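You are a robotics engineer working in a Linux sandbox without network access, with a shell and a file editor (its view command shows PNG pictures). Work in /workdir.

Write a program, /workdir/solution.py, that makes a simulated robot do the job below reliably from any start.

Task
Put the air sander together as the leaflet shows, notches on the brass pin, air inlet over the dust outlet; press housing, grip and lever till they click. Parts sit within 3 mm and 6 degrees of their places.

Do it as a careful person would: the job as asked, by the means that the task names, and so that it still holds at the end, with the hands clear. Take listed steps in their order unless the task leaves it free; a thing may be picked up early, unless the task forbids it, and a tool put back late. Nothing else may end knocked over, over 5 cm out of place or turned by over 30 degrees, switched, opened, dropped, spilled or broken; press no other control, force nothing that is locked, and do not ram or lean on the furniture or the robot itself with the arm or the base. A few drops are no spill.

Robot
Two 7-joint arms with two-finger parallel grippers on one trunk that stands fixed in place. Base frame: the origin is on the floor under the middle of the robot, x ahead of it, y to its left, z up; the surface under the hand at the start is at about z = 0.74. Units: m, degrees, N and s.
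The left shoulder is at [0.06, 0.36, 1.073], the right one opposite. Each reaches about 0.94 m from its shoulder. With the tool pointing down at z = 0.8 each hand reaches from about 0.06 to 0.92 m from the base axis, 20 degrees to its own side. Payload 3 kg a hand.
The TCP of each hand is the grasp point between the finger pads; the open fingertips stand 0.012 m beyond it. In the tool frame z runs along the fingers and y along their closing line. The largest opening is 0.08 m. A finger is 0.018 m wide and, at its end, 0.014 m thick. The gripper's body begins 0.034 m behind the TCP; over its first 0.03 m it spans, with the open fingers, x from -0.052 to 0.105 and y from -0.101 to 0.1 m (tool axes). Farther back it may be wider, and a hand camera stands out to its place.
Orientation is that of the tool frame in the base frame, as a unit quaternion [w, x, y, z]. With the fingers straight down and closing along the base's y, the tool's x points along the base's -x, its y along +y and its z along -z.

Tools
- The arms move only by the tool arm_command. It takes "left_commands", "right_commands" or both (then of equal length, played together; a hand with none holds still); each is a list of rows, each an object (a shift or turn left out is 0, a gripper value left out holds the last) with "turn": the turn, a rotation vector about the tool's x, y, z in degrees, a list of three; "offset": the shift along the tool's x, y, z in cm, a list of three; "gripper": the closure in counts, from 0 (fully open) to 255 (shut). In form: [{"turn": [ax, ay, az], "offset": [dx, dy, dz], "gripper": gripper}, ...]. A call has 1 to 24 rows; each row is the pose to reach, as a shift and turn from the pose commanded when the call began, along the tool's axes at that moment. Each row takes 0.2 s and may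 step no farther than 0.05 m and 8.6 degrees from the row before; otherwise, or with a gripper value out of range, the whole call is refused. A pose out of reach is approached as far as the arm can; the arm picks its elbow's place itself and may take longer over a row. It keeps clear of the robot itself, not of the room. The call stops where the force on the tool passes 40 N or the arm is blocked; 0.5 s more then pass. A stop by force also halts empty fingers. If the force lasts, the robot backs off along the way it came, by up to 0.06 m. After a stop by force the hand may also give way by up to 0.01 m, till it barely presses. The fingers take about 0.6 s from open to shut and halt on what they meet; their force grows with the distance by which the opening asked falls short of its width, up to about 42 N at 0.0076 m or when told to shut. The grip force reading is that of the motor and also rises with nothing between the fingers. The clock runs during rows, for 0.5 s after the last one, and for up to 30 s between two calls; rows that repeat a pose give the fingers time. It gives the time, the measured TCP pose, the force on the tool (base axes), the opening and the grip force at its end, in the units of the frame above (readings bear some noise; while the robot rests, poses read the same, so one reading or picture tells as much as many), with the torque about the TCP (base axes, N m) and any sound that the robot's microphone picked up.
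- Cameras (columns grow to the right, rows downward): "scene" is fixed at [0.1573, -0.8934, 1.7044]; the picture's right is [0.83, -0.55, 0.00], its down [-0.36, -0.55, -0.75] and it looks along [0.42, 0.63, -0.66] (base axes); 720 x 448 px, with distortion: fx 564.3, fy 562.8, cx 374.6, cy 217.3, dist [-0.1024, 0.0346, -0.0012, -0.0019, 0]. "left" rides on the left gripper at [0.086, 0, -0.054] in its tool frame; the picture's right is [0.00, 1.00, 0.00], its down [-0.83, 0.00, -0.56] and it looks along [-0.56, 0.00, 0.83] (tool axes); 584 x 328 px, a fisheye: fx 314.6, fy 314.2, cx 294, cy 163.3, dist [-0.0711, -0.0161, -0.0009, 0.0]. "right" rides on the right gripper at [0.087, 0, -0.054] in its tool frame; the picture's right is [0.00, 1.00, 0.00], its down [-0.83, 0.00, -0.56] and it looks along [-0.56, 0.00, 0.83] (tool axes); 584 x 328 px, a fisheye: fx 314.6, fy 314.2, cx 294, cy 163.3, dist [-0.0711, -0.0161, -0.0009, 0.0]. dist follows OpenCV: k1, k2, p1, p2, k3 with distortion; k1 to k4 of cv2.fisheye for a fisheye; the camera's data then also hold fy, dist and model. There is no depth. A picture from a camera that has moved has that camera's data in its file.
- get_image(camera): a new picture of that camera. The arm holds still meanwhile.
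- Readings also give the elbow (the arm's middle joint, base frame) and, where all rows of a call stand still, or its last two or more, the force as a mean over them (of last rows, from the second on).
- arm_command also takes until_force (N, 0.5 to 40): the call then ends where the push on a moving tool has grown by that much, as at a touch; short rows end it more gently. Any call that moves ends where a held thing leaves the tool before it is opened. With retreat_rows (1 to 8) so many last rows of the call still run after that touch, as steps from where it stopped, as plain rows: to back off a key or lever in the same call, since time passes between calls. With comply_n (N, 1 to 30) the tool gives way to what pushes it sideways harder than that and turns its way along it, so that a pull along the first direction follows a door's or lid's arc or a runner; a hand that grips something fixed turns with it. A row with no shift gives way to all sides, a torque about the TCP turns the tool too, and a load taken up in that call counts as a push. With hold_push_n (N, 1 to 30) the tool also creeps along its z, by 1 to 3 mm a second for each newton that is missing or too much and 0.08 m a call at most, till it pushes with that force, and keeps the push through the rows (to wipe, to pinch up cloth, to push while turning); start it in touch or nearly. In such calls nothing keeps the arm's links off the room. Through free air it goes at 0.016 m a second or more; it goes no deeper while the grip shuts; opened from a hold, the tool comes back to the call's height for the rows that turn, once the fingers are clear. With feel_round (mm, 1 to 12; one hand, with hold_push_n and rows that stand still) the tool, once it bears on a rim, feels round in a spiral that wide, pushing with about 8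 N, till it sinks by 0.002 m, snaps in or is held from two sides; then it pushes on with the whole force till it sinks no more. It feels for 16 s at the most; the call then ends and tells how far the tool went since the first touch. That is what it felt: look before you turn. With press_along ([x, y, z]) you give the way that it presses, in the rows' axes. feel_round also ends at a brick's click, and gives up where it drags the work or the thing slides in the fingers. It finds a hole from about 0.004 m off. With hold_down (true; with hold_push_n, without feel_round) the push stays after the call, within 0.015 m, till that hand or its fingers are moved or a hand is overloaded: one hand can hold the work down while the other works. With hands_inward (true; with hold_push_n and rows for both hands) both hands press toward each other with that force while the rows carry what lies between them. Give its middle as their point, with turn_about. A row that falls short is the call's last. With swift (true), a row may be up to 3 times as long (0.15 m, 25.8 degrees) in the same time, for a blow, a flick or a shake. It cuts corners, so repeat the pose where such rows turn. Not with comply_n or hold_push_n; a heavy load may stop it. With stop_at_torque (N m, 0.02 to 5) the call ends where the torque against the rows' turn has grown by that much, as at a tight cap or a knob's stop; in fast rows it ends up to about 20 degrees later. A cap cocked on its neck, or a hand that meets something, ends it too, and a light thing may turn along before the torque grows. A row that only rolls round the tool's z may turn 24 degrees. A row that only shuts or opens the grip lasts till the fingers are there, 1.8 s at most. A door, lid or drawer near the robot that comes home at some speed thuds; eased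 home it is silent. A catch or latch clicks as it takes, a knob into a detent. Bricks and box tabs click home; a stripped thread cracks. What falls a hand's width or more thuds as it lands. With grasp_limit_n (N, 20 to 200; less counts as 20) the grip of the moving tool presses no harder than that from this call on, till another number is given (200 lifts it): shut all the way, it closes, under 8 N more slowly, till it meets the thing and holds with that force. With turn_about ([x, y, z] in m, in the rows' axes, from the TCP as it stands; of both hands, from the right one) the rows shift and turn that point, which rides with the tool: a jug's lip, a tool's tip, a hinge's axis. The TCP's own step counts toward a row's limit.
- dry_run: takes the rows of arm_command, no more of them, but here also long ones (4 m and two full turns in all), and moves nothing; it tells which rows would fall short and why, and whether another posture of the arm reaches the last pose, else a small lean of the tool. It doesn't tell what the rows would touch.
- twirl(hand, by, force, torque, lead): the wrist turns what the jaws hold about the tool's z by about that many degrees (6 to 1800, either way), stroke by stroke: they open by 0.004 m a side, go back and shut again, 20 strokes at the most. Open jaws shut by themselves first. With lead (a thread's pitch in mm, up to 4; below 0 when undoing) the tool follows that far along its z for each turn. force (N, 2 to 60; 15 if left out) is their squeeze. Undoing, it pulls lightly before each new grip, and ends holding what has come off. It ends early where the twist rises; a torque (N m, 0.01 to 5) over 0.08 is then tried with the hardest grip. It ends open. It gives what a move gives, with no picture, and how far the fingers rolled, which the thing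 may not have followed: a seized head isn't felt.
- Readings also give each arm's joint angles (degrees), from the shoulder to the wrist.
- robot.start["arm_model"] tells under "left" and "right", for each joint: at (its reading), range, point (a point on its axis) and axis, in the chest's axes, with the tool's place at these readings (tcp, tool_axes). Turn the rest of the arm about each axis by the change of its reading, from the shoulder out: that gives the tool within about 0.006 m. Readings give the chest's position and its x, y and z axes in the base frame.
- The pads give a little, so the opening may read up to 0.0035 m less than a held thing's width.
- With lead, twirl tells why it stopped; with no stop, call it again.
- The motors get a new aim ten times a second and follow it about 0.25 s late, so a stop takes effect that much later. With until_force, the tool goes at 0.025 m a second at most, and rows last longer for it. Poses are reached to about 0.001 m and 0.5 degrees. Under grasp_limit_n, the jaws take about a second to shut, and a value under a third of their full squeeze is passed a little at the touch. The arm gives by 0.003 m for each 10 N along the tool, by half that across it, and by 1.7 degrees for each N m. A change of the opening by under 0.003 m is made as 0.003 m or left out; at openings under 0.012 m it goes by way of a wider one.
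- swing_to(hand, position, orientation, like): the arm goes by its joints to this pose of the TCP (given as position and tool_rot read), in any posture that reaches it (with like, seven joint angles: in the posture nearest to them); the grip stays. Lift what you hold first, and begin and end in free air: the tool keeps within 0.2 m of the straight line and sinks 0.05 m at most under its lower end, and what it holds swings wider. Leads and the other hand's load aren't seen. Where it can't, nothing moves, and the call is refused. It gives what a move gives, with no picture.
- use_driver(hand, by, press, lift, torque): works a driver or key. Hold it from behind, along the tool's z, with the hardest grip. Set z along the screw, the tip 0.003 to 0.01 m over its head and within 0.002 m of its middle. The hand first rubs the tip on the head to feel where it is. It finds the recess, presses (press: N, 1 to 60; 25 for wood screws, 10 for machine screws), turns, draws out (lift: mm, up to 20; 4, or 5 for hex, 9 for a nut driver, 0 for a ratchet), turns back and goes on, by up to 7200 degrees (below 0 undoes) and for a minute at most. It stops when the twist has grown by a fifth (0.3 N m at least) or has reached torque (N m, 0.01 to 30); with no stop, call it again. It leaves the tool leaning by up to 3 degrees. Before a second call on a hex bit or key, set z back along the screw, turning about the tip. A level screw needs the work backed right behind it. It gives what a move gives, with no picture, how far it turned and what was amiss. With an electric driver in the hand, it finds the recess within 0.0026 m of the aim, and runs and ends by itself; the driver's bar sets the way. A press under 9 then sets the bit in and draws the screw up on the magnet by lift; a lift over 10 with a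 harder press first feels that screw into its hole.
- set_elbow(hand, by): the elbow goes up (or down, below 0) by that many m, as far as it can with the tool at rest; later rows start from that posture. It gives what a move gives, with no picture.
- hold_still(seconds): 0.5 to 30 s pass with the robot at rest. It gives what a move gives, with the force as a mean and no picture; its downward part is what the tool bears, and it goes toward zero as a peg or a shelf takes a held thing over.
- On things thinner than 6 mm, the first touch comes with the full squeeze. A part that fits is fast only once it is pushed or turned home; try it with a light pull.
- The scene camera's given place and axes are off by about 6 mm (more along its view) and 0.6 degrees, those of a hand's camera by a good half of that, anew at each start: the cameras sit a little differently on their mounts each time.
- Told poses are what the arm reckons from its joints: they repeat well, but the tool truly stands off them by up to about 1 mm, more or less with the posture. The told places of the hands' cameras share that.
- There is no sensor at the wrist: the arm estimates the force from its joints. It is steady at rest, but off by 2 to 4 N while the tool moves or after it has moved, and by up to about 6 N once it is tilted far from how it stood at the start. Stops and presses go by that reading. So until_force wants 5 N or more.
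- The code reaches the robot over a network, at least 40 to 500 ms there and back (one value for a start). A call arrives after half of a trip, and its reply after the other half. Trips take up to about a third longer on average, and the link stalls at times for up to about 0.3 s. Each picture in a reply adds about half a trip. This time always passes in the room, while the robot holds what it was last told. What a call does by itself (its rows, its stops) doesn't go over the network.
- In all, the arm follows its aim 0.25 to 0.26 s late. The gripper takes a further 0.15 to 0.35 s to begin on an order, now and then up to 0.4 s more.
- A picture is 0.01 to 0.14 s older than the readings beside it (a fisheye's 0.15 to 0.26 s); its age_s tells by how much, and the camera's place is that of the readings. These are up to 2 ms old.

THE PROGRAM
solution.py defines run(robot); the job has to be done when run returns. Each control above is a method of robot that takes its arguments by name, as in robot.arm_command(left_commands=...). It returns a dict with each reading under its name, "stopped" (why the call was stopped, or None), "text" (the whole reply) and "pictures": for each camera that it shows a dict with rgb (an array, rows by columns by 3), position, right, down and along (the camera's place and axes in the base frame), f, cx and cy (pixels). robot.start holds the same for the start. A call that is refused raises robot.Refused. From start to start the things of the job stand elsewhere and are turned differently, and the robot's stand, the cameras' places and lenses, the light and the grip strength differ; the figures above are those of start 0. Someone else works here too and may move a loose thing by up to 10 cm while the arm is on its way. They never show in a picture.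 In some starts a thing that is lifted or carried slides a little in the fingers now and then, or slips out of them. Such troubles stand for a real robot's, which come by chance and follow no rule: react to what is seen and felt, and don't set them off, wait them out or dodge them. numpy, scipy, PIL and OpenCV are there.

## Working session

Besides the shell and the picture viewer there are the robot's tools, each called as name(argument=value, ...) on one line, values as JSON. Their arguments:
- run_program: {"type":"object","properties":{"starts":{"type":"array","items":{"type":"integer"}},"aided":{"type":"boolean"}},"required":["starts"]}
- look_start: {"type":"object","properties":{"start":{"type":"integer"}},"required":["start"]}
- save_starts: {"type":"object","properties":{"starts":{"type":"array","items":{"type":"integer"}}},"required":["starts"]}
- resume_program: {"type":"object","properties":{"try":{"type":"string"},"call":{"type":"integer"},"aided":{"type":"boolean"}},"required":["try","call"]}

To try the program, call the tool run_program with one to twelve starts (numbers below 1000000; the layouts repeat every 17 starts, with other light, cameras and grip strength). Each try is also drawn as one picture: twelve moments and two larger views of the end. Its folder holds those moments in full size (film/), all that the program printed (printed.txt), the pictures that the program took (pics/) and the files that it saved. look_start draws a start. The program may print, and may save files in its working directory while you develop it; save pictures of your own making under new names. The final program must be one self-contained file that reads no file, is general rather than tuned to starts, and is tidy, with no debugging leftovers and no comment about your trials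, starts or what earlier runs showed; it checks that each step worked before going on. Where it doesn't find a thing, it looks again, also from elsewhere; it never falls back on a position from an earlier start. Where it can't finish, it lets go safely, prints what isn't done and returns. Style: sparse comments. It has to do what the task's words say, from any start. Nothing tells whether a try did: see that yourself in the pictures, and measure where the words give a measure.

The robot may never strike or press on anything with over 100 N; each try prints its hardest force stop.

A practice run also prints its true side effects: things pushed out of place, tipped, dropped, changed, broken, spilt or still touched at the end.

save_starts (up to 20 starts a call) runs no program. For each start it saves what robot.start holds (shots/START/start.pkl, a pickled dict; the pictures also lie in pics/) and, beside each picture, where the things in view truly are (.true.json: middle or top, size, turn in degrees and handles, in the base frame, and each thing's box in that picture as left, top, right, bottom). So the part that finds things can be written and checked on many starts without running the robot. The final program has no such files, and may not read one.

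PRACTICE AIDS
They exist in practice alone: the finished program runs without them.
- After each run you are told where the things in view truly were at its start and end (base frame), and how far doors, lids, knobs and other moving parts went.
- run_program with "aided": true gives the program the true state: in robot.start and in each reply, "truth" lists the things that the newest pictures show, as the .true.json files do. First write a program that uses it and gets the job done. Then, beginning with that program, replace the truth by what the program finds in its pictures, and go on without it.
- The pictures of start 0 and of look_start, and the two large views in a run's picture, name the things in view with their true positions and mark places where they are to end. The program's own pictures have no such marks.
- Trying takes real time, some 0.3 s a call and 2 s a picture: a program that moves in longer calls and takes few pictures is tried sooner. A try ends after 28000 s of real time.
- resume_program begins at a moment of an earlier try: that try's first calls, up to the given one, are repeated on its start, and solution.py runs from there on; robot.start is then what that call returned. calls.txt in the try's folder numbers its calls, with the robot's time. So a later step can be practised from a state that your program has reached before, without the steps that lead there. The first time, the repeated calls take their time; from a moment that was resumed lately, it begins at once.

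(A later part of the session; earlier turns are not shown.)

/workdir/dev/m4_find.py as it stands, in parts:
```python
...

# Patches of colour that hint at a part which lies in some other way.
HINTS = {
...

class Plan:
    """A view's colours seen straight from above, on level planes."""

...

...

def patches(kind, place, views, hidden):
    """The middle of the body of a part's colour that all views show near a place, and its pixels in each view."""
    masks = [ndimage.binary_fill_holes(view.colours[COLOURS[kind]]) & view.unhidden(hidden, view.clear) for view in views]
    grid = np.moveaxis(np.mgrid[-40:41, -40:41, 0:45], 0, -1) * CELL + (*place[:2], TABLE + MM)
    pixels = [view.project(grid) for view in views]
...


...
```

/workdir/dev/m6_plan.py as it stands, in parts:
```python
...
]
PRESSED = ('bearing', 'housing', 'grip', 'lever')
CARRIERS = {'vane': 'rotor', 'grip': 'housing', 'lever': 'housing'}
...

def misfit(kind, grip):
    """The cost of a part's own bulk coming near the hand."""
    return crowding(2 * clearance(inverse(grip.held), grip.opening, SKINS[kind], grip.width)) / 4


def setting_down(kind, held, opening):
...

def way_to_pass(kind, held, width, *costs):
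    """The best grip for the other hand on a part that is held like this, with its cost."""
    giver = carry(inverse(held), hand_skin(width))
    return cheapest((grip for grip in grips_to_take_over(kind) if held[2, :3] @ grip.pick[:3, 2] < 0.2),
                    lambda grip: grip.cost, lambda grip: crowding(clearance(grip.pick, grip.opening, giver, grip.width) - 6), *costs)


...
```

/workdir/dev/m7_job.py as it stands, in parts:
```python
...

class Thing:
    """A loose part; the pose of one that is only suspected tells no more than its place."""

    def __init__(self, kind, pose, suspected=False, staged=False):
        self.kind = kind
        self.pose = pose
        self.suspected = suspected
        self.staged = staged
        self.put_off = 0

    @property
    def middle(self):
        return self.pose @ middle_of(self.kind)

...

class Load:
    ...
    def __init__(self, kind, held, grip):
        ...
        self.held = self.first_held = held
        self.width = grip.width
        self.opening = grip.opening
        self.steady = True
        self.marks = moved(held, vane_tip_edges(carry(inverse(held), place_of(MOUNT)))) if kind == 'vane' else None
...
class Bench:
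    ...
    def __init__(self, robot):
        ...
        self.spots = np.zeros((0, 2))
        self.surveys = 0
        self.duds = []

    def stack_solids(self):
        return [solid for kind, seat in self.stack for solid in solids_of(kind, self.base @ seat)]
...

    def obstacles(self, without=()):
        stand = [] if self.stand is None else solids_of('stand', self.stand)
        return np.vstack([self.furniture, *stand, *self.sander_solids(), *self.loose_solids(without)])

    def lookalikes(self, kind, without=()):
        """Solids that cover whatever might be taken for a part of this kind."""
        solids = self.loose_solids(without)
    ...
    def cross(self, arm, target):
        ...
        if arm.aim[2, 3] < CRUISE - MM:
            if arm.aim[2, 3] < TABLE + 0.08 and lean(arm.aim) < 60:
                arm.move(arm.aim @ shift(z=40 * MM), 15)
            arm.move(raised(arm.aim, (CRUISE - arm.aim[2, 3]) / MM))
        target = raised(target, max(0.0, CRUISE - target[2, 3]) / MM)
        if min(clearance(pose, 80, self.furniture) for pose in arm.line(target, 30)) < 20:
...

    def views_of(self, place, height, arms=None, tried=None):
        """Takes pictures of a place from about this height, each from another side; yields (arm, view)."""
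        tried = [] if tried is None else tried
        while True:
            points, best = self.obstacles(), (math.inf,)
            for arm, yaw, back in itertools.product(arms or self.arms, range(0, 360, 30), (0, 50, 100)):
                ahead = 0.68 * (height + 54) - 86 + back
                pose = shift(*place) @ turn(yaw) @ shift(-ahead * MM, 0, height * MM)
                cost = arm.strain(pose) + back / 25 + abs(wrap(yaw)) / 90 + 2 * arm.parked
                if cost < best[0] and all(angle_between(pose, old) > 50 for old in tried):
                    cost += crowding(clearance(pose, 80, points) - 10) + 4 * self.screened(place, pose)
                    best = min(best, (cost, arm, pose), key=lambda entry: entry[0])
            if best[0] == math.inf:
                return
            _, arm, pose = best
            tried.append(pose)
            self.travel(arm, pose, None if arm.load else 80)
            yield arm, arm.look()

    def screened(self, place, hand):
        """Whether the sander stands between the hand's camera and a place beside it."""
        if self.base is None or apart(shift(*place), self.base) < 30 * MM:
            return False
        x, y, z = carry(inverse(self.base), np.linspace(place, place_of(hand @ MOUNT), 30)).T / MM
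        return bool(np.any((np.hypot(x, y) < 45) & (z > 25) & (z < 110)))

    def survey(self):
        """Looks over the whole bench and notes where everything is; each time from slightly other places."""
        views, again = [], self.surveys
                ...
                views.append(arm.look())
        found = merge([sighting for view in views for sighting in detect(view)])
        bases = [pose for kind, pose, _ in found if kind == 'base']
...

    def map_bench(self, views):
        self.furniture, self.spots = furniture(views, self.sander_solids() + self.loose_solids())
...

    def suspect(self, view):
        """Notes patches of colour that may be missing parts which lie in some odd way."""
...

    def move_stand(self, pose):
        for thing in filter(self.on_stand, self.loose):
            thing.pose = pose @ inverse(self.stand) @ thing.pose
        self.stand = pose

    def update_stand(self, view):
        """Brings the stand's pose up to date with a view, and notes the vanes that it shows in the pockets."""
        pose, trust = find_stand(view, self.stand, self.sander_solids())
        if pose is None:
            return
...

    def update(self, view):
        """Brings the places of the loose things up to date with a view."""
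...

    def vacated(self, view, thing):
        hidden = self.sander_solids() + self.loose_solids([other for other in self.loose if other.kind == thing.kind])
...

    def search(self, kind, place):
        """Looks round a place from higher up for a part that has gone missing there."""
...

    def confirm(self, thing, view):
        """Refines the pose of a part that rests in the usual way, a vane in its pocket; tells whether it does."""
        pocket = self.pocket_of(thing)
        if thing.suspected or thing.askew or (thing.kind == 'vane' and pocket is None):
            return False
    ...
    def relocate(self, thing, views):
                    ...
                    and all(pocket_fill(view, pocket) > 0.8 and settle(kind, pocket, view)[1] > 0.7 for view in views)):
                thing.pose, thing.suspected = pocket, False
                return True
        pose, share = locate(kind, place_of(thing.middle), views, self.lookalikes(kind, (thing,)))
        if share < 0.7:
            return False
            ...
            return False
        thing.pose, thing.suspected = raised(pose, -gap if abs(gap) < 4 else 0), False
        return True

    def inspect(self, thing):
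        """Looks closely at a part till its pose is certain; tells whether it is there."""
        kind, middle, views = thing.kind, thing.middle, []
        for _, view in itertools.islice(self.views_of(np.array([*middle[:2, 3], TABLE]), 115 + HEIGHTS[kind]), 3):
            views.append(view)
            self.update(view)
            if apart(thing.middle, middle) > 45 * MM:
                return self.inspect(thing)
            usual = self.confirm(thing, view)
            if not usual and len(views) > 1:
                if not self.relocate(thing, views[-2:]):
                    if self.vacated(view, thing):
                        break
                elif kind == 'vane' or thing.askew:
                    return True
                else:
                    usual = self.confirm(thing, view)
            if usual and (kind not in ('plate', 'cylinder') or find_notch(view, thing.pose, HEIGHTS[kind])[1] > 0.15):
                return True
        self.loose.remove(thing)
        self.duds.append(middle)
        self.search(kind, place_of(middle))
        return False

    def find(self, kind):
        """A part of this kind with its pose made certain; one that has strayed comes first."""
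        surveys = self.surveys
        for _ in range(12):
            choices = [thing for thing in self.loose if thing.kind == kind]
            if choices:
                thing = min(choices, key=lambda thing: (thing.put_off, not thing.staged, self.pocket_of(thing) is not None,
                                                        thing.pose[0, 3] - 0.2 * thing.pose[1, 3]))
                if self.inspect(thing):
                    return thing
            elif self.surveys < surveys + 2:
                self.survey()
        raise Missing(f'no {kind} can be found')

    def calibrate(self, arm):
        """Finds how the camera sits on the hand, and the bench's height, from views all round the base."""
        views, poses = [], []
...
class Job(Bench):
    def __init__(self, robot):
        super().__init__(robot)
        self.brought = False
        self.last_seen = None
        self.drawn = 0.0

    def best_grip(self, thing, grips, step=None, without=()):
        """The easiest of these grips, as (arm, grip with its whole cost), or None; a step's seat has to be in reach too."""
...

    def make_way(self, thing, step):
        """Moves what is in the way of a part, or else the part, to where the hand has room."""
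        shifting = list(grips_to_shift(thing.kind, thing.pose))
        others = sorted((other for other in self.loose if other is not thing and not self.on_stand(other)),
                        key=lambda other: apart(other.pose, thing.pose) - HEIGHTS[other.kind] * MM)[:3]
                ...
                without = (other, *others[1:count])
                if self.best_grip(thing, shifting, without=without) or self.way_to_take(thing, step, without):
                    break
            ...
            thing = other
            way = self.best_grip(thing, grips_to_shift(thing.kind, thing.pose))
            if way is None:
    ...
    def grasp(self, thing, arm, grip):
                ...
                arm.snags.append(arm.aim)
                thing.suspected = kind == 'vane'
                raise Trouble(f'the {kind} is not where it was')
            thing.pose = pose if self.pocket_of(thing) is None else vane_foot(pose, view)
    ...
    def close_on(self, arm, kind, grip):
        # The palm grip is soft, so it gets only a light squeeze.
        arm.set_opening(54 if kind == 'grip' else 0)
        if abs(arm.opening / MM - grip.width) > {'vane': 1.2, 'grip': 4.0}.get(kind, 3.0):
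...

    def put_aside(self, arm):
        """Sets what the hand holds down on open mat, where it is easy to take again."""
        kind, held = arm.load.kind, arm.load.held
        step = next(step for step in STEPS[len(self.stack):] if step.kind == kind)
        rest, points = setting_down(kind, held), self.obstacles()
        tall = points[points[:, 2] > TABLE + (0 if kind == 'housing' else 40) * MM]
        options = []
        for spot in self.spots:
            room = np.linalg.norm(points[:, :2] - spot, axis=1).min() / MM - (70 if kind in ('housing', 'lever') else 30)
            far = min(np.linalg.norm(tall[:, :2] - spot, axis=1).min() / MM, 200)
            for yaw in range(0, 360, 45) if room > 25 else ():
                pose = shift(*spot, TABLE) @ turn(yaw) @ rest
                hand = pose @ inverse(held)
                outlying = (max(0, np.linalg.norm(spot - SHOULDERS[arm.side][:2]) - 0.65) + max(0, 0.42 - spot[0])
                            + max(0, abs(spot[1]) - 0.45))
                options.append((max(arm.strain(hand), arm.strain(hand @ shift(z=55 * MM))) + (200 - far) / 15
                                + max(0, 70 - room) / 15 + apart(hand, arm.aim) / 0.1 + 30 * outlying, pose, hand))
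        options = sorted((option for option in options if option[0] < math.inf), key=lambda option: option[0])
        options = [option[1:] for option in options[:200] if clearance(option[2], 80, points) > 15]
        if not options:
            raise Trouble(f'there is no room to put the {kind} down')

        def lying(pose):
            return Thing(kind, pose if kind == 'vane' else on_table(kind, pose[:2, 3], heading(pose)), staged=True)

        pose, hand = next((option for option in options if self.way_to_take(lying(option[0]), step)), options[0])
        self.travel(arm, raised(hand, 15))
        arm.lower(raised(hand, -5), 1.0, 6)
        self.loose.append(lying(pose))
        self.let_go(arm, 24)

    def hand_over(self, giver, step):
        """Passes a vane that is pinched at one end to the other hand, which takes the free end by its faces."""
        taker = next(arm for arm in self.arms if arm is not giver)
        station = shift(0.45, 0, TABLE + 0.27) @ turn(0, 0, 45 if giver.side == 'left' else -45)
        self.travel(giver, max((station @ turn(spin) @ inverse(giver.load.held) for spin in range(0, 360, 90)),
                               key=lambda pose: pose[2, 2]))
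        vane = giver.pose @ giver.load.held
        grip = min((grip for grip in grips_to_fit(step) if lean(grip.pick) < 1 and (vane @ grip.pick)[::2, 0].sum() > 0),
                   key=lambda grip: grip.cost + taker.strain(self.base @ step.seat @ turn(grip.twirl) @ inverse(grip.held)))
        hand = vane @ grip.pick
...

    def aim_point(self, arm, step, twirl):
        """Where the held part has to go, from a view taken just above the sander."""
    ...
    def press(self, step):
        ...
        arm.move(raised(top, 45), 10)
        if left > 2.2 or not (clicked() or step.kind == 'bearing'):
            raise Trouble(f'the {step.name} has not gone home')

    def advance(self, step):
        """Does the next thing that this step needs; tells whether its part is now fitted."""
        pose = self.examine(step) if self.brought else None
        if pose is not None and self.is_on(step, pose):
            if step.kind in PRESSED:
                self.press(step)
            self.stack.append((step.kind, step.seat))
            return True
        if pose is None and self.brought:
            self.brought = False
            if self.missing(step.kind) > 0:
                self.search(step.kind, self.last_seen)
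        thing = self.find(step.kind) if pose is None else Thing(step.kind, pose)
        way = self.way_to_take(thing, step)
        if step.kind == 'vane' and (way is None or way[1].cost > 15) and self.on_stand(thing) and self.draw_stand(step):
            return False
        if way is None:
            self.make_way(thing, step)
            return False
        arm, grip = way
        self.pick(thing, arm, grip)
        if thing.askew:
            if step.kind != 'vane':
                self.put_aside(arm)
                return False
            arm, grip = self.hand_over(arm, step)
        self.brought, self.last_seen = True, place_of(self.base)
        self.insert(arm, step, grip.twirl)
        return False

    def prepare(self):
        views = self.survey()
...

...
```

```bash
cd /workdir/dev; python3 - <<'E'
s=open('m7_job.py').read()
def rep(a,b,new):
    global s
    i=s.index(a);j=s.index(b,i+1) if b else len(s)
    s=s[:i]+new+s[j:]
def sub(old,new):
    global s
    assert s.count(old)==1,(s.count(old),old)
    s=s.replace(old,new)

rep("class Thing:","    @property\n    def middle",'''class Thing:
    """A loose part. One that is in doubt has to be seen from two sides before its pose counts."""

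    def __init__(self, kind, pose, in_doubt=False, staged=False):
        self.kind = kind
        self.pose = pose
        self.in_doubt = in_doubt
        self.staged = staged
        self.put_off = 0

''')
sub('''        self.surveys = 0
        self.duds = []
''','''        self.surveys = 0
        self.duds = []
        self.last_seen = None
''')
rep("    def obstacles(self","    def lookalikes",'''    def obstacles(self, without=()):
        things = [(thing.kind, thing.pose) for thing in self.loose if thing not in without]
        things += [('stand', self.stand), ('base', self.base), *((kind, self.base @ seat) for kind, seat in self.stack)]
        return np.vstack([self.furniture, *(carry(pose, SKINS[kind]) for kind, pose in things if pose is not None)])

''')
sub('''            if arm.aim[2, 3] < TABLE + 0.08 and lean(arm.aim) < 60:
                arm.move(arm.aim @ shift(z=40 * MM), 15)
            arm.move(raised(arm.aim, (CRUISE - arm.aim[2, 3]) / MM))
''','''            with suppress(FellShort):
                if arm.aim[2, 3] < TABLE + 0.08:
                    arm.move(arm.aim @ shift(z=40 * MM), 15)
            with suppress(FellShort):
                arm.move(raised(arm.aim, (CRUISE - arm.aim[2, 3]) / MM))
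''')
rep("    def views_of(","    def screened(",'''    def views_of(self, place, height, arms=None, tried=None):
        """Takes pictures of a place from about this height, each from another side; yields (arm, view)."""
        tried = [] if tried is None else tried

        def ease(option):
            arm, yaw, back, pose = option
            if any(angle_between(pose, old) < 50 for old in tried):
                return math.inf
            opposite = bool(tried) and angle_between(pose, tried[-1]) > 125
            return arm.strain(pose) + back / 25 + abs(wrap(yaw)) / 90 + 2 * arm.parked + opposite

        def sight(option):
            return crowding(clearance(option[3], 80, points) - 10) + 4 * self.screened(place, option[3])

        ahead = 0.68 * (height + 54) - 86
        options = [(arm, yaw, back, shift(*place) @ turn(yaw) @ shift(-(ahead + back) * MM, 0, height * MM))
                   for arm in arms or self.arms for yaw in range(0, 360, 30) for back in (0, 50, 100)]
        while True:
            points = self.obstacles()
            option, _ = cheapest(options, ease, sight)
            if option is None:
                return
            arm, _, _, pose = option
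            tried.append(pose)
            self.travel(arm, pose, None if arm.load else 80)
            yield arm, arm.look()

''')
rep("        found = merge([sighting for view in views","    def map_bench",'''        self.update(*views)
        self.map_bench(views)
        return views

''')
rep("    def suspect(self","    def move_stand",'')
rep("    def update(self, view):","    def vacated(",'''    def update(self, *views):
        """Brings the places of the base, the stand and the loose parts up to date with these views."""
        found = merge([sighting for view in views for sighting in detect(view)])
        for _, pose, trust in [sighting for sighting in found if sighting[0] == 'base'][:1]:
            if self.base is None or (apart(pose, self.base) > 8 * MM and trust > 0.3):
                self.base = pose
        for kind, pose, trust in found:
            if kind == 'base' or trust < 0.27 or self.on_sander(pose) or self.dud(pose):
                continue
            seen = Thing(kind, pose, in_doubt=bool(self.stack) and kind in TWO_FACED)
            known = sorted((thing for thing in self.loose if thing.kind == kind), key=lambda thing: apart(thing.pose, pose))
            if known and apart(known[0].middle, seen.middle) < (25 if known[0].askew else 8) * MM:
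                continue
            gone = [thing for thing in known if apart(thing.pose, pose) < 0.15 and any(self.vacated(view, thing) for view in views)]
            if self.missing(kind) > 0 and not gone:
                self.loose.append(seen)
            elif gone or (COUNTS[kind] == 1 and known and trust > 0.6 and len(views) == 1):
                thing = (gone or known)[0]
                thing.pose, thing.in_doubt = pose, thing.in_doubt or thing.askew
        for view in sorted(views, key=lambda view: -find_stand(view)[1]) if len(views) > 1 else views:
            self.update_stand(view)

''')
rep("    def search(self","    def confirm(",'')
sub("        if thing.suspected or thing.askew or (thing.kind == 'vane' and pocket is None):","        if thing.askew or (thing.kind == 'vane' and pocket is None):")
sub('''        thing.pose = pose
        return True

    def relocate''','''        thing.pose = pose
        if thing.kind in ('plate', 'cylinder'):
            notched, plainness = find_notch(view, pose, HEIGHTS[thing.kind])
            return plainness > 0.15 and angle_between(notched, pose) < 6
        return True

    def relocate''')
sub("                thing.pose, thing.suspected = pocket, False\n","                thing.pose = pocket\n")
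sub('''        pose, share = locate(kind, place_of(thing.middle), views, self.lookalikes(kind, (thing,)))
''','''        pose, share = locate(kind, place_of(thing.middle), views, self.lookalikes(kind, (thing,)))
''')
sub("        thing.pose, thing.suspected = raised(pose, -gap if abs(gap) < 4 else 0), False\n","        thing.pose = raised(pose, -gap if abs(gap) < 4 else 0)\n")
rep("    def inspect(self","    def calibrate(",'''    def inspect(self, thing):
        """Looks closely at a part till its pose is certain; tells whether it is there."""
        kind, middle, views = thing.kind, thing.middle, []
        place = place_of(middle) if self.on_sander(middle) else np.array([*middle[:2, 3], TABLE])
        for _, view in itertools.islice(self.views_of(place, 115 + HEIGHTS[kind] * (place[2] == TABLE)), 3):
            views.append(view)
            self.update(view)
            if apart(thing.middle, middle) > 45 * MM:
                return self.inspect(thing)
            certain = not thing.in_doubt and self.confirm(thing, view)
            if not certain and len(views) > 1:
                if self.relocate(thing, views[-2:]):
                    certain = kind == 'vane' or thing.askew or self.on_sander(thing.pose) or self.confirm(thing, view)
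                elif self.vacated(view, thing):
                    break
                else:
                    certain = len(views) > 2 and self.confirm(thing, view)
            if certain:
                thing.in_doubt = False
                return True
        self.loose.remove(thing)
        self.duds.append(middle)
        return False

    def follow_hunches(self, kind, views):
        """Looks closely wherever these views show the colour of a missing part; tells whether it was found."""
        tall = self.furniture[self.furniture[:, 2] > TABLE + 20 * MM]
        spots = [shift(*spot) for spot in hunches(kind, views, self.lookalikes(kind), self.last_seen, self.base)
                 if not np.any((np.abs(tall[:, 1] - spot[1]) < 8 * MM) & (tall[:, 0] < spot[0] + 5 * MM))]
        for spot in [spot for spot in spots if not self.dud(spot)][:3]:
            if self.missing(kind) > 0:
                self.loose.append(Thing(kind, spot @ turn(0, 0, 90) @ inverse(middle_of(kind)), in_doubt=True))
                self.inspect(self.loose[-1])
        return self.missing(kind) <= 0

    def search(self, kind):
        """Looks for a missing part from high up: first round where it was last seen, then all over the bench."""
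        views = []
        for _, view in itertools.islice(self.views_of(np.array([*self.last_seen[:2], TABLE]), 290), 3):
            views.append(view)
            self.update(view)
            if self.missing(kind) <= 0:
                return
        for _ in range(2):
            if self.follow_hunches(kind, views):
                return
            views = views + self.survey()
        self.follow_hunches(kind, views)

    def find(self, kind):
        """A part of this kind with its pose made certain; one that has strayed comes first."""
        for _ in range(6):
            if self.missing(kind) > 0:
                self.search(kind)
            choices = [thing for thing in self.loose if thing.kind == kind]
            if not choices:
                break
            thing = min(choices, key=lambda thing: (not self.on_sander(thing.pose), thing.put_off, not thing.staged,
                                                    self.pocket_of(thing) is not None, thing.pose[0, 3] - 0.2 * thing.pose[1, 3]))
            self.last_seen = place_of(thing.middle)
            if self.inspect(thing):
                return thing
        raise Missing(f'no {kind} can be found')

''')
sub("        self.brought = False\n        self.last_seen = None\n","        self.brought = False\n        self.jams = 0\n")
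rep("    def best_grip(","    def make_way(",'''    def best_grip(self, thing, grips, step=None, without=(), sequel=lambda grip: 0):
        """The easiest of these grips, as (arm, grip with its whole cost), or None; a step's seat has to be in reach too."""
        points = self.obstacles((thing, *without))
        points = points[np.linalg.norm(points[:, :2] - thing.pose[:2, 3], axis=1) < 0.3]
        snug = step is None or thing.kind == 'vane' or self.on_sander(thing.pose)

        def reach(option):
            arm, grip = option
            return arm.strain(thing.pose @ grip.pick) if headroom(thing.pose @ grip.pick, grip.opening) > 0 else math.inf

        def room(option):
            (arm, grip), hand = option, thing.pose @ option[1].pick
            return crowding(min(clearance(hand, grip.opening, points, grip.width if snug else None), arm.wrist_gap(hand, points)))

        def onward(option):
            arm, grip = option
            if step is None:
                return misfit(thing.kind, grip)
            placing = self.base @ step.seat @ turn(grip.twirl) @ inverse(grip.held)
            return arm.strain(placing) + crowding(clearance(placing, 80, self.furniture))

        option, cost = cheapest(itertools.product(self.arms, grips), lambda option: option[1].cost + 1.5 * option[0].parked,
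                                reach, onward, room, lambda option: sequel(option[1]))
        return option and (option[0], option[1]._replace(cost=cost))

    def way_to_take(self, thing, step, without=()):
        """The arm and grip that bring a part nearer to its seat, or None."""
        if thing.askew:
            return self.best_grip(thing, pinches(thing.kind, thing.pose), without=without, sequel=partial(righting_cost, thing.kind))
        return self.best_grip(thing, grips_to_fit(step, self.pocket_of(thing) is not None), step, without)

''')
sub("        shifting = list(grips_to_shift(thing.kind, thing.pose))\n","        shifting = list(pinches(thing.kind, thing.pose))\n")
sub("                if self.best_grip(thing, shifting, without=without) or self.way_to_take(thing, step, without):","                if self.best_grip(thing, shifting, without=without):")
sub("            way = self.best_grip(thing, grips_to_shift(thing.kind, thing.pose))","            way = self.best_grip(thing, pinches(thing.kind, thing.pose))")
sub("                thing.suspected = kind == 'vane'\n","                thing.in_doubt = True\n")
sub("        arm.set_opening(54 if kind == 'grip' else 0)","        arm.set_opening(54 if kind == 'grip' else 0)")
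rep("    def put_aside(","    def aim_point(",'''    def put_aside(self, arm):
        """Sets what the hand holds down on open mat, where it is easy to take again."""
        kind, held, points = arm.load.kind, arm.load.held, self.obstacles()
        step = next(step for step in STEPS[len(self.stack):] if step.kind == kind)
        rest = setting_down(kind, held, arm.load.width + 24)
        radius = np.linalg.norm(carry(rest, SKINS[kind])[:, :2], axis=1).max()
        tall = points[points[:, 2] > TABLE + 40 * MM]

        def site(spot):
            room = (np.linalg.norm(points[:, :2] - spot, axis=1).min() - radius) / MM
            far = np.linalg.norm(tall[:, :2] - spot, axis=1).min() / MM
            outlying = (max(0, np.linalg.norm(spot - SHOULDERS[arm.side][:2]) - 0.65) + max(0, 0.42 - spot[0])
                        + max(0, abs(spot[1]) - 0.45))
            return (max(0, 200 - far) / 15 + max(0, 80 - room) / 15 + np.linalg.norm(spot - arm.aim[:2, 3]) / 0.1 + 30 * outlying
                    if room > 30 else math.inf)

        def lying(hand):
            pose = hand @ held
            if slant(kind, pose) < 15 and kind != 'vane':
                pose = on_table(kind, pose[:2, 3], heading(pose @ turned_over(kind) if pose[2, 2] < 0 else pose))
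            return Thing(kind, pose, in_doubt=kind in TWO_FACED, staged=True)

        options = [(cost, shift(*spot) @ turn(yaw) @ rest @ inverse(held))
                   for spot, cost in itertools.islice(by_cost(self.spots, site), 60) for yaw in range(0, 360, 45)]
        ranked = by_cost(options, lambda option: option[0],
                         lambda option: max(arm.strain(option[1]), arm.strain(option[1] @ shift(z=55 * MM))),
                         lambda option: crowding(min(clearance(option[1], 80, points), arm.wrist_gap(option[1], points)) - 10))
        hands = [hand for (_, hand), _ in itertools.islice(ranked, 10)]
        if not hands:
            raise Trouble(f'there is no room to put the {kind} down')
        hand = next((hand for hand in hands if self.way_to_take(lying(hand), step)), hands[0])
        self.travel(arm, raised(hand, 15))
        arm.lower(raised(hand, -5), 1.0, 6)
        self.loose.append(lying(hand))
        self.let_go(arm, 24)

    def hand_over(self, giver, step):
        """Passes a part in mid-air to the other hand, which takes it the right way up; gives that hand and its grip."""
        taker, load = next(arm for arm in self.arms if arm is not giver), giver.load

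        def meeting(grip):
            hands = {giver: inverse(load.held), taker: grip.pick}
            return cheapest(meeting_poses(*(hands[arm] for arm in self.arms)),
                            lambda pose: sum((lean(pose @ hand) / 60) ** 4 for hand in hands.values()),
                            lambda pose: sum(arm.strain(pose @ hand) for arm, hand in hands.items()),
                            lambda pose: sum(arm.strain(pose @ hand @ shift(z=0.11)) for arm, hand in hands.items()))

        def onward(grip):
            return taker.strain(self.base @ step.seat @ turn(grip.twirl) @ inverse(grip.held)) if load.kind == 'vane' else 0

        grip, _ = way_to_pass(load.kind, load.grip, onward, lambda grip: meeting(grip)[1] / 4)
        if grip is None:
            raise Trouble(f'the {load.kind} cannot be passed on')
        self.travel(giver, meeting(grip)[0] @ inverse(load.held))
        hand = giver.pose @ load.held @ grip.pick
        self.cross(taker, hand @ shift(z=110 * MM))
        leaving = taker
        try:
            taker.move(hand @ shift(z=100 * MM), 15, grip.opening)
            taker.snags.append(hand)
            taker.move(hand @ shift(z=40 * MM), 15)
            taker.home_in(hand @ shift(z=30 * MM), (0.4, 0.4))
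            if taker.lower(hand, 1.5, 7, hand[:3, 2]) > 2:
                raise Trouble(f'the hands met in passing the {load.kind}')
            held = frame(grip.held[:3, :3], place_of(inverse(taker.pose) @ hand @ grip.held))
            held[1, 3] = grip.held[1, 3]
            self.close_on(taker, load.kind, grip)
            taker.snags.pop()
            taker.load, giver.load, leaving = Load(load.kind, held, grip), None, giver
            giver.set_opening(load.width + 10)
        finally:
            leaving.move(leaving.aim @ shift(z=110 * MM), 10)
        return taker, grip

''')
sub('''        if left > 2.2 or not (clicked() or step.kind == 'bearing'):
''','''        self.jams += left > 2.2 and step.kind != 'bearing'
        if left > 2.2 or not (clicked() or step.kind == 'bearing'):
''')
rep("    def advance(","    def prepare(",'''    def advance(self, step):
        """Does the next thing that this step needs; tells whether its part is now fitted."""
        pose = self.examine(step) if self.brought else None
        self.brought = pose is not None
        if self.brought and self.jams > 1:
            self.jams = 0
            self.make_way(Thing(step.kind, pose), step)
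            return False
        if self.brought and self.is_on(step, pose):
            if step.kind in PRESSED:
                self.press(step)
            self.stack.append((step.kind, step.seat))
            return True
        thing = Thing(step.kind, pose) if self.brought else self.find(step.kind)
        way = self.way_to_take(thing, step)
        if step.kind == 'vane' and (way is None or way[1].cost > 15) and self.on_stand(thing) and self.draw_stand(step):
            return False
        if way is None:
            self.make_way(thing, step)
            return False
        arm, grip = way
        self.pick(thing, arm, grip)
        if thing.askew:
            if not rights_itself(step.kind, grip):
                arm, grip = self.hand_over(arm, step)
            if step.kind != 'vane':
                self.put_aside(arm)
                return False
        self.brought, self.last_seen = True, place_of(self.base)
        self.insert(arm, step, grip.twirl)
        return False

''')
sub('''        for arm in self.arms:
            if not arm.mounting.any():
                self.calibrate(arm)
''','''        for arm in self.arms:
            if not arm.mounting.any():
                self.calibrate(arm)
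        self.last_seen = place_of(self.base)
''')
sub("        self.brought, searched = False, False\n","        self.brought, self.jams, self.duds, searched = False, 0, [], False\n")
sub('''        self.width = grip.width
        self.opening = grip.opening
''','''        self.grip = grip
        self.width = grip.width
''')
open('m7_job.py','w').write(s)

s=open('m6_plan.py').read()
sub('''def way_to_pass(kind, held, width, *costs):
    """The best grip for the other hand on a part that is held like this, with its cost."""
    giver = carry(inverse(held), hand_skin(width))
    return cheapest((grip for grip in grips_to_take_over(kind) if held[2, :3] @ grip.pick[:3, 2] < 0.2),
                    lambda grip: grip.cost, lambda grip: crowding(clearance(grip.pick, grip.opening, giver, grip.width) - 6), *costs)
''','''def way_to_pass(kind, first, *costs):
    """The best grip for the other hand on a part that is held by this first one, with its cost."""
    giver = carry(inverse(first.held), hand_skin(first.width))
    return cheapest((grip for grip in grips_to_take_over(kind) if first.held[2, :3] @ grip.pick[:3, 2] < 0.1),
                    lambda grip: grip.cost, lambda grip: crowding(clearance(grip.pick, grip.opening, giver, grip.width) - 6),
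                    *costs)


def rights_itself(kind, grip):
    """Whether a part can be set down upright from this grip. A vane never is, as it would hardly stand."""
    return kind != 'vane' and slant(kind, setting_down(kind, grip.held, grip.width + 24)) < 15


def righting_cost(kind, grip, known={}):
    key = kind, np.round(grip.held, 3).tobytes()
    if key not in known:
        known[key] = 0 if rights_itself(kind, grip) else 2 + way_to_pass(kind, grip)[1]
    return known[key]
''')
sub('''def misfit(kind, grip):
    """The cost of a part's own bulk coming near the hand."""
''','''def misfit(kind, grip):
    """The cost of a part's own bulk coming near the hand."""
    if kind in ('vane', 'stand'):
        return 0
''')
sub("PRESSED = (","TWO_FACED = ('grip', 'lever')\nPRESSED = (")
open('m6_plan.py','w').write(s)

s=open('m4_find.py').read()
rep("# Patches of colour that hint","class Plan:","\n")
sub("def patches(kind",'''def hunches(kind, views, hidden, near, base):
    """Places where the views agree on a body of a part's colour that rests on something, the likeliest first."""
    step = 4 * MM
    grid = np.moveaxis(np.mgrid[TABLE + step / 2:TABLE + 0.15:step, 0.2:1.0:step, -0.7:0.7:step], 0, -1)[..., [1, 2, 0]]
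    shown, seen = np.zeros((2, *grid.shape[:3]), np.uint8)
    for view in views:
        clear = view.unhidden(hidden, view.clear)
        coloured = ndimage.binary_dilation(view.colours[COLOURS[kind]] & clear) & clear
        for level, points in enumerate(grid):
            pixels = view.project(points)
            shown[level] += in_mask(coloured, pixels)
            seen[level] += in_mask(clear, pixels)
    height, by_sander = grid[..., 2] - TABLE, np.linalg.norm(grid[..., :2] - base[:2, 3], axis=-1) < 90 * MM
    agreed = (shown > 0.6 * seen) & ((shown > 1) | (height < 12 * MM)) & ((height < 60 * MM) | by_sander)
    labels, _ = ndimage.label(agreed, np.ones((3, 3, 3)))
    size, found = ConvexHull(SOLIDS[kind][0]).volume / step ** 3 * (0.2 if kind in FACES else 1), []
    for label, box in enumerate(ndimage.find_objects(labels), 1):
        body = labels[box] == label
        points, bulk = grid[box][body], body.sum() / size
        if points[:, 2].min() < TABLE + 30 * MM or by_sander[box][body].any():
            distance = np.linalg.norm(points.mean(0)[:2] - near[:2])
            score = min(bulk, 1, 8 / bulk) * (shown[box][body] / seen[box][body] * np.minimum(shown[box][body], 3)).mean()
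            found.append((score / (1 + (distance / 0.25) ** 2), points.mean(0)))
    return [spot for score, spot in sorted(found, key=lambda entry: -entry[0]) if score > 0.03]


def patches(kind''')
sub("np.mgrid[-40:41, -40:41, 0:45], 0, -1) * CELL + (*place[:2], TABLE + MM)","np.mgrid[-40:41, -40:41, 0:45], 0, -1) * CELL + (*place[:2], max(TABLE + MM, place[2] - 45 * MM))")
open('m4_find.py','w').write(s)
E
grep -n "suspect\|scrapes\|has_fallen\|PALM\|load.opening" m[1-8]_*.py tail_dev.py exr.py; cat p1.py; cat tail_dev.py
```

```text
tail_dev.py:62:    if callable(_f) and _n not in('__init__','hardship','stack_solids','sander_solids','loose_solids','posts','lookalikes','on_stand','pockets','pocket_of','screened','move_stand','update_stand','index_of','confirm','align_rotor','on_axis','grasp','obstacles','park','cross','travel','views_of','on_sander','best_grip','persist','vacated','missing','dud','seat_of','way_to_take','empty_hands','suspect','map_bench','update','close_on','is_on','refit','locate_base'): setattr(_c,_n,traced(_f,_n,1))
from sv import *
import time
class Fake:
    start=pickle.load(open('/workdir/shots/0/start.pkl','rb'))
def world(s):
    V,tr=survey_of(s);W=true_poses(tr);J=Job(Fake())
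    for a in J.arms: a.aim=RESTS[a.side]
    t=[t for t in tr if t['name']=='vane stand'][0];J.stand=on_table('stand',t['centre'][:2],t['yaw'])
    J.base=W['base'][0];J.loose=[Thing(k,on_table(k,p[:2,3],heading(p))) for k,v in W.items() if k not in('base','vane') for p in v]+[Thing('vane',p) for p in J.pockets()];J.map_bench(V)
    return J
class Done(Exception): pass
if __name__=='__main__':
  for s in range(34,51):
    J=world(s);t=time.time()
    line=f'{s%17} spots {len(J.spots)}'
    def grasp(th,arm,g):
        global line
        line+=f' <{arm.side[0]} x{g.pick[0,3]*1e3:.0f} p{lean(g.pick):.0f} gap{clearance(th.pose@g.pick,26,J.obstacles(),18.3):.0f}'
        arm.aim=arm.pose=th.pose@g.pick
        def glide(t,*a,**k):
            global line
            line+=f' drag{apart(t,arm.aim)*1e3:.0f}>';arm.aim=arm.pose=t
        arm.glide=glide;arm.set_opening=lambda *a:0;arm.move=lambda *a:setattr(arm,'aim',RESTS[arm.side])
        return g.held
    J.grasp=grasp
    for st in STEPS:
        th=min([x for x in J.loose if x.kind==st.kind],key=lambda o:o.pose[0,3]-.2*o.pose[1,3])
        g=J.way_to_take(th,st)
        if st.kind=='vane' and (g is None or g[1].cost>15):
            if not J.draw_stand(st): line+=' NODRAW'
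        g=J.way_to_take(th,st)
        if g: line+=f' {st.kind[:2]}{g[0].side[0].upper()}'+(f'{lean(th.pose@g[1].pick):.0f}/{clearance(th.pose@g[1].pick,28,J.obstacles((th,)),2.1):.0f}/c{g[1].cost:.0f}' if st.kind=='vane' else f'{heading(g[1].pick):.0f}' if st.kind=='lever' else '')
        else:
            g=J.best_grip(th,grips_to_shift(st.kind,th.pose))
            if g: line+=f' *{st.kind}:shift{lean(th.pose@g[1].pick):.0f}w{g[1].width}*'
            else:
                b=[o.kind for o in J.loose if o is not th and o.kind!='vane' and J.way_to_take(th,st,(o,))];line+=f' *{st.kind}:blocked{b}*'
        J.loose.remove(th);J.stack.append((st.kind,st.seat))
    print(line,f'{time.time()-t:.0f}s')


# ================= development wrapper
import pickle, time, os, traceback, sys, functools
np.set_printoptions(suppress=True, linewidth=200, precision=2)
def show(p):
    import warnings;warnings.simplefilter('ignore')
    e=Rotation.from_matrix(p[:3,:3]).as_euler('ZYX',degrees=True)
    return f'[{p[0,3]*1e3:.2f} {p[1,3]*1e3:.2f} {p[2,3]*1e3:.2f} | {e[0]:.1f} {e[1]:.1f} {e[2]:.1f}]'
SPY=[None];JOB=[None];DEPTH=[];TRACE=[]
def note(*a):
    TRACE.append(f'{SPY[0].n:4d} '+' '*len(DEPTH)+' '.join(str(x) for x in a))
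def brief(x):
    if isinstance(x,np.ndarray): return show(x) if x.shape==(4,4) else str(x) if x.size<8 else 'arr'
    if isinstance(x,Arm): return x.side
    if isinstance(x,Step): return x.name
    if isinstance(x,Thing): return x.kind+show(x.pose)
    if isinstance(x,Grip): return f'Grip({show(x.pick)} {x.twirl})'
    if isinstance(x,Load): return 'Load'+show(x.held)
    if isinstance(x,View): return f'view{getattr(x,"n","")}'
    if isinstance(x,float): return f'{x:.2f}'
    if isinstance(x,(tuple,list)): return '('+' '.join(brief(y) for y in x[:4])+')' if len(x)<5 else f'<{len(x)}>'
    if callable(x): return getattr(getattr(x,'func',x),'__name__','f')
    return str(x)[:40]
class Spy:
    def __init__(s,robot):
        s.r=robot;s.start=robot.start;s.Refused=robot.Refused;s.log=[];s.n=0;s.last={k:v for k,v in robot.start.items() if k not in('pictures','truth','arm_model')}
    def __getattr__(s,name):
        f=getattr(s.r,name)
        def g(**k):
            try: o=f(**k)
            except s.Refused as e: note('  REFUSED',name,str(e)[:150]);raise
            s.n+=1;tag='/'.join(DEPTH[-2:])
            if name=='get_image':
                arm=[a for a in JOB[0].arms if a.side==k['camera']] if JOB[0] else []
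                s.log.append(dict(kind='pic',n=s.n,tag=tag,cam=k['camera'],pic=o['pictures'][k['camera']],truth=o.get('truth'),state=s.last,mounting=arm[0].mounting if arm else np.zeros(6),dz=arm[0].height_error if arm else 0,
                                  base=JOB[0].base,stack=list(JOB[0].stack),load=(arm[0].load.kind,arm[0].load.held) if arm and arm[0].load else None,stand=JOB[0].stand,loose=[(t.kind,t.pose) for t in JOB[0].loose]))
            else:
                s.last={a:b for a,b in o.items() if a not in('pictures','truth')}
                s.log.append(dict(kind=name,n=s.n,tag=tag,args=k,reply=s.last))
                heard=re.findall(r'heard:[^\n]*',o['text'])
                if o['stopped'] or heard: note('  !',o['stopped'] or '',*heard)
            return o
        return g
    def save(s):
        pickle.dump(s.log,open('log.pkl','wb'));open('trace.txt','w').write('\n'.join(TRACE)+'\n')
def traced(f,name,method,quiet=False):
    @functools.wraps(f)
    def g(*a,**k):
        args=' '.join(brief(x) for x in a[method:])
        if not quiet: note('>',name,args)
        DEPTH.append(name)
        try: r=f(*a,**k)
        except Exception as e:
            DEPTH.pop();note('X',name,repr(e));raise
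        DEPTH.pop()
        if r is not None or quiet: note('=',name,args if quiet else '','->',brief(r))
        return r
    return g
for _c in (Bench,Job):
  for _n,_f in list(vars(_c).items()):
    if callable(_f) and _n not in('__init__','hardship','stack_solids','sander_solids','loose_solids','posts','lookalikes','on_stand','pockets','pocket_of','screened','move_stand','update_stand','index_of','confirm','align_rotor','on_axis','grasp','obstacles','park','cross','travel','views_of','on_sander','best_grip','persist','vacated','missing','dud','seat_of','way_to_take','empty_hands','suspect','map_bench','update','close_on','is_on','refit','locate_base'): setattr(_c,_n,traced(_f,_n,1))
Arm.lower=traced(Arm.lower,'lower',2,True)
_fit=fit
def fit(shape,pose,views,*a,**k):
    p,s=_fit(shape,pose,views,*a,**k)
    if sys._getframe(1).f_code.co_name not in('settle','locate','find_stand','<listcomp>') : note('  fit',brief(shape),brief(views[0]),'d',show(inverse(pose)@p),f'{s:.2f}')
    return p,s
def _outer(f,name):
    def g(*a,**k):
        r=f(*a,**k)
        if sys._getframe(1).f_code.co_name not in('settle','detect','vacated','<genexpr>'): note('  ',name,brief(a[0]),'->',brief(r))
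        return r
    return g
settle=_outer(settle,'settle');find_notch=_outer(find_notch,'notch');locate=_outer(locate,'locate');in_slot=_outer(in_slot,'in_slot');vane_foot=_outer(vane_foot,'foot')
_look=Arm.look
def look(self):
    v=_look(self);v.n=SPY[0].n;return v
Arm.look=look
_init=Job.__init__
def init(self,robot):
    _init(self,robot);JOB[0]=self
Job.__init__=init
_run=run
def run(robot):
    SPY[0]=spy=Spy(robot)
    try: _run(spy)
    except Exception: print('CRASH',traceback.format_exc()[-500:])
    print('calls',spy.n,'clock',spy.last['clock']);spy.save()
```

```bash
cd /workdir/dev; sed -i 's/grips_to_shift(st.kind,th.pose)/pinches(st.kind,th.pose)/' p1.py; time python3 p1.py
```

```text
0 spots 1095 plL roL cyL vaR4/5/c13 <r x0 p0 gap12 drag28> vaR0/20/c2 vaR0/16/c2 vaR4/20/c4 vaR4/20/c4 plR beL hoR grL *lever:shift0w20.5* 0s
1 spots 939 plL roL cyL vaL0/31/c2 vaL0/31/c2 vaR0/29/c2 vaR0/28/c2 vaR0/25/c2 plL beL hoR grL leR0 0s
2 spots 969 plL roR cyR vaR4/8/c6 vaR4/9/c5 vaR4/10/c6 vaR4/8/c7 vaR4/9/c6 plL beR hoR grL leR180 0s
3 spots 1084 plL roL cyL vaR4/14/c4 vaR4/14/c5 vaR4/17/c3 vaR4/20/c4 vaR0/15/c4 plL beL hoL grL leR180 0s
4 spots 948 plL roL cyL vaL0/40/c2 vaR0/40/c2 vaL0/40/c2 vaR0/40/c2 vaL0/34/c2 plL beL hoR grL leR0 0s
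5 spots 1107 plL roL cyL vaR4/38/c4 vaR0/40/c4 vaR0/40/c3 vaR0/40/c3 vaR0/40/c3 plL beL hoL grL *lever:shift12w24.3* 0s
6 spots 1122 plR roL cyL <r x0 p10 gap12 drag14> *vane:shift14w9.100000000000001* NODRAW *vane:shift14w9.100000000000001* NODRAW vaR0/4/c15 vaR0/8/c7 vaR0/35/c4 plL beL hoR grL leR180 1s
7 spots 1096 plL roL cyL vaR0/40/c4 vaR0/40/c3 vaR0/40/c2 vaR0/40/c3 vaR0/40/c2 plL beL hoR grL leR180 0s
8 spots 958 plL roR cyR vaR0/40/c2 vaR0/40/c2 vaR0/40/c2 vaR0/40/c3 vaR0/40/c3 plR beL hoR grL leR0 0s
9 spots 1025 plL roL cyR vaR4/20/c3 vaR4/11/c5 vaR4/11/c4 vaR4/16/c4 vaR0/40/c3 plR beL hoR grR leR180 0s
10 spots 956 plL roL cyL vaR4/18/c3 vaR4/11/c4 vaR4/6/c9 vaR4/5/c11 vaR0/15/c3 plL beL hoL grL leR0 0sTraceback (most recent call last):
  File "/workdir/dev/p1.py", line 28, in <module>
    g=J.way_to_take(th,st)
  File "m7_job.py", line 435, in way_to_take
    return self.best_grip(thing, grips_to_fit(step, self.pocket_of(thing) is not None), step, without)
           ~~~~~~~~~~~~~~^^^^^^^^^^^^^^^^^^^^^^^^^^^^^^^^^^^^^^^^^^^^^^^^^^^^^^^^^^^^^^^^^^^^^^^^^^^^^
  File "m7_job.py", line 427, in best_grip
    option, cost = cheapest(itertools.product(self.arms, grips), lambda option: option[1].cost + 1.5 * option[0].parked,
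                   ~~~~~~~~^^^^^^^^^^^^^^^^^^^^^^^^^^^^^^^^^^^^^^^^^^^^^^^^^^^^^^^^^^^^^^^^^^^^^^^^^^^^^^^^^^^^^^^^^^^^^
                            reach, onward, room, lambda option: sequel(option[1]))
                            ^^^^^^^^^^^^^^^^^^^^^^^^^^^^^^^^^^^^^^^^^^^^^^^^^^^^^^
  File "m1_geom.py", line 148, in cheapest
    return next(by_cost(options, *costs), (None, math.inf))
  File "m1_geom.py", line 143, in by_cost
    elif (total := total + costs[stage](options[index])) < math.inf:
                           ~~~~~~~~~~~~^^^^^^^^^^^^^^^^
  File "m7_job.py", line 418, in room
    return crowding(min(clearance(hand, grip.opening, points, grip.width if snug else None), arm.wrist_gap(hand, points)))
                                                                                             ~~~~~~~~~~~~~^^^^^^^^^^^^^^
  File "m5_arm.py", line 90, in wrist_gap
    return np.linalg.norm(points - (SHOULDERS[self.side] + wrist + 0.088 * inward), axis=1).min() / MM - 65
           ~~~~~~~~~~~~~~~~~~~~~~~~~~~~~~~~~~~~~~~~~~~~~~~~~~~~~~~~~~~~~~~~~~~~~~~~~~~~~~~~~~~~^^
    return umr_minimum(a, axis, None, out, keepdims, initial, where)
ValueError: zero-size array to reduction operation minimum which has no identity

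real	0m5.631s
user	0m5.321s
sys	0m0.247s
```

```bash
cd /workdir/dev; sed -i 's/axis=1).min() \/ MM - 65/axis=1).min(initial=1) \/ MM - 65/' m5_arm.py; time python3 p1.py | tail -6; cat > p6.py <<'E'
from p1 import *
import sys
def fallen(kind,rng):
    tilts={'lever':[(0,180),(0,90),(0,-90),(0,62),(0,-62)],'housing':[(0,180),(0,90),(0,-90)],'grip':[(0,180),(0,90)],'rotor':[(0,90)],'cylinder':[(0,90)],'vane':[(0,90),(90,0)],'plate':[(0,30)],'bearing':[(0,90),(0,25)]}[kind]
    t=tilts[rng.integers(len(tilts))];p=turn(rng.uniform(0,360),*t)
    if kind=='housing' and t[1]!=180: p=p@turn(-np.sign(t[1])*16)
    p=shift(*-(p@middle_of(kind))[:3,3])@p
    return shift(z=TABLE-lowest(kind,p))@p,t
if __name__=='__main__':
  rng=np.random.default_rng(int(sys.argv[1]))
  for kind in sys.argv[2].split(','):
    for i in range(int(sys.argv[3])):
        s=int(rng.integers(34,51));J=world(s);k=J.index_of(kind);st=STEPS[k]
        for q in STEPS[:k]:
            J.loose.remove([x for x in J.loose if x.kind==q.kind][0]);J.stack.append((q.kind,q.seat))
        J.loose.remove([x for x in J.loose if x.kind==kind][0])
        from scipy.spatial import cKDTree
        T=cKDTree(J.obstacles());p0,t=fallen(kind,rng);a=rng.uniform(0,6.28);d=np.array([math.cos(a),math.sin(a)])
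        for r in np.arange(.06,.4,.001):
            p=shift(*(J.base[:2,3]+r*d))@p0
            if T.query(carry(p,SKINS[kind]))[0].min()>.003: break
        th=Thing(kind,p);J.loose.append(th);t0=time.time()
        g=J.way_to_take(th,st);line=f'{kind} L{s%17} tilt{t} r{r*1e3:.0f} '
        if g:
            G=g[1];line+=f'{g[0].side} c{G.cost:.1f} lean{lean(p@G.pick):.0f} w{G.width:.0f}/{G.opening:.0f} '
            if rights_itself(kind,G): line+='self'
            else:
                tk,c=way_to_pass(kind,G);line+=f'pass c{c:.1f} ang{math.degrees(math.acos(np.clip(G.held[2,:3]@tk.pick[:3,2],-1,1))):.0f} w{tk.width:.0f}'
        else:
            g=J.best_grip(th,pinches(kind,p));line+=f'SHIFT c{g[1].cost:.1f} w{g[1].width:.0f}' if g else 'NONE'
        print(line,f'{time.time()-t0:.1f}s',flush=True)
E
python3 p6.py 0 lever,housing,grip,rotor,cylinder,vane,plate,bearing 6
```

```text
11 spots 1108 plR roL cyL vaL4/40/c5 vaR0/38/c5 vaR0/30/c4 vaR0/20/c4 vaR4/18/c4 plL beL hoL grL leR0 0s
12 spots 1137 plR roL cyL vaR0/17/c3 vaR0/17/c2 vaR0/32/c3 vaR4/10/c5 vaR4/8/c7 plL beL hoR grL leR180 0s
13 spots 1026 plR roR cyL vaR0/34/c2 vaR0/40/c2 vaR0/40/c3 vaR0/40/c2 vaR0/40/c3 plL beL hoR grL leL180 0s
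14 spots 1097 plR *rotor:shift24w32.9* *cylinder:shift24w47.4* vaR4/19/c4 vaR4/11/c6 vaR4/6/c9 <r x0 p0 gap12 drag32> vaR0/22/c3 vaR0/16/c4 *plate:shift12w46.8* beL hoR grR leR180 0s
15 spots 1081 plL roL cyL vaR4/9/c7 vaR4/7/c9 vaR4/16/c5 vaR0/30/c5 vaR0/40/c5 plL *bearing:shift12w22.4* hoR grL leR180 0s
16 spots 1149 plL roR cyL vaR0/40/c2 vaR0/40/c2 vaR0/40/c2 vaR0/40/c3 vaR0/40/c3 plL beL hoR grL leR180 0s
lever L14 tilt(0, 62) r70 NONE 1.2s
lever L1 tilt(0, 180) r99 left c5.2 lean0 w20/38 pass c0.5 ang166 w24 0.2s
lever L8 tilt(0, 62) r66 right c9.7 lean24 w70/80 self 0.3s
lever L9 tilt(0, -62) r66 left c9.3 lean24 w70/80 self 0.3s
lever L6 tilt(0, -62) r100 right c11.0 lean30 w8/26 pass c1.2 ang93 w20 0.6s
lever L14 tilt(0, 180) r82 left c6.4 lean12 w24/42 pass c0.0 ang178 w20 0.2s
housing L1 tilt(0, 180) r114 right c3.5 lean0 w57/75 pass c0.0 ang180 w57 2.3s
housing L0 tilt(0, 180) r88 right c3.5 lean0 w57/75 pass c0.0 ang180 w57 1.2s
housing L4 tilt(0, 90) r102 right c9.1 lean29 w57/75 pass c0.0 ang90 w24 0.9s
housing L13 tilt(0, -90) r84 left c8.7 lean31 w57/75 pass c0.5 ang90 w57 0.5s
housing L14 tilt(0, -90) r94 left c5.4 lean1 w57/75 pass c0.8 ang90 w57 0.2s
housing L9 tilt(0, -90) r94 left c4.4 lean1 w57/75 pass c0.8 ang90 w57 0.2s
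grip L7 tilt(0, 180) r92 right c10.5 lean24 w54/76 pass c0.5 ang156 w54 1.2s
grip L9 tilt(0, 180) r92 left c5.2 lean12 w54/76 pass c0.5 ang168 w54 0.9s
grip L12 tilt(0, 90) r83 NONE 0.6s
grip L5 tilt(0, 90) r79 right c11.6 lean39 w54/76 pass c1.1 ang126 w54 0.9s
grip L0 tilt(0, 180) r96 right c14.9 lean36 w54/66 pass c0.5 ang144 w54 1.0s
grip L5 tilt(0, 180) r92 right c5.9 lean0 w54/76 pass c0.5 ang180 w54 0.9s
rotor L11 tilt(0, 90) r79 right c5.1 lean36 w33/51 self 0.5s
rotor L5 tilt(0, 90) r79 right c10.7 lean0 w25/43 pass c5.1 ang114 w33 1.9s
rotor L13 tilt(0, 90) r79 left c7.1 lean36 w33/51 self 1.6s
rotor L0 tilt(0, 90) r76 right c9.6 lean0 w25/43 pass c5.1 ang114 w33 0.9s
rotor L15 tilt(0, 90) r77 left c11.3 lean12 w25/43 pass c5.1 ang114 w33 0.9s
rotor L5 tilt(0, 90) r80 left c10.7 lean12 w25/43 pass c5.1 ang114 w33 0.8s
cylinder L10 tilt(0, 90) r79 left c7.6 lean39 w47/65 self 2.0s
cylinder L1 tilt(0, 90) r80 right c8.7 lean0 w25/43 pass c4.2 ang114 w47 2.1s
cylinder L3 tilt(0, 90) r80 left c5.1 lean36 w47/65 self 0.8s
cylinder L8 tilt(0, 90) r82 left c12.4 lean12 w25/43 pass c4.3 ang114 w47 1.3s
cylinder L0 tilt(0, 90) r79 left c6.6 lean36 w47/65 self 1.5s
cylinder L7 tilt(0, 90) r79 left c15.7 lean12 w25/55 pass c4.3 ang114 w47 1.3s
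vane L1 tilt(0, 90) r71 SHIFT c10.4 w24 0.2s
vane L15 tilt(90, 0) r75 NONE 0.2s
vane L16 tilt(90, 0) r78 right c7.9 lean0 w2/13 pass c0.3 ang90 w2 0.1s
vane L2 tilt(90, 0) r78 right c7.8 lean0 w2/13 pass c0.3 ang90 w2 0.1s
vane L6 tilt(0, 90) r75 SHIFT c10.0 w9 0.2s
vane L6 tilt(90, 0) r68 SHIFT c8.1 w24 0.2s
plate L15 tilt(0, 30) r84 left c1.9 lean0 w47/65 self 0.0s
plate L13 tilt(0, 30) r85 left c4.2 lean14 w47/65 self 0.1s
plate L2 tilt(0, 30) r76 right c2.0 lean0 w47/65 self 0.0s
plate L15 tilt(0, 30) r85 left c6.4 lean19 w47/65 self 0.1s
plate L15 tilt(0, 30) r112 right c2.8 lean7 w47/65 self 0.0s
plate L12 tilt(0, 30) r85 right c4.1 lean7 w47/65 self 0.1s
bearing L4 tilt(0, 90) r70 left c11.9 lean24 w22/40 pass c4.8 ang114 w22 0.5s
bearing L11 tilt(0, 90) r74 right c11.5 lean24 w8/26 pass c4.4 ang114 w22 0.6s
bearing L2 tilt(0, 25) r75 NONE 0.5s
bearing L3 tilt(0, 25) r75 left c10.8 lean27 w22/30 self 0.2s
bearing L13 tilt(0, 90) r74 NONE 0.6s
bearing L12 tilt(0, 25) r73 right c5.6 lean36 w22/40 self 0.1s
real	0m6.684s
user	0m6.651s
sys	0m0.139s
```

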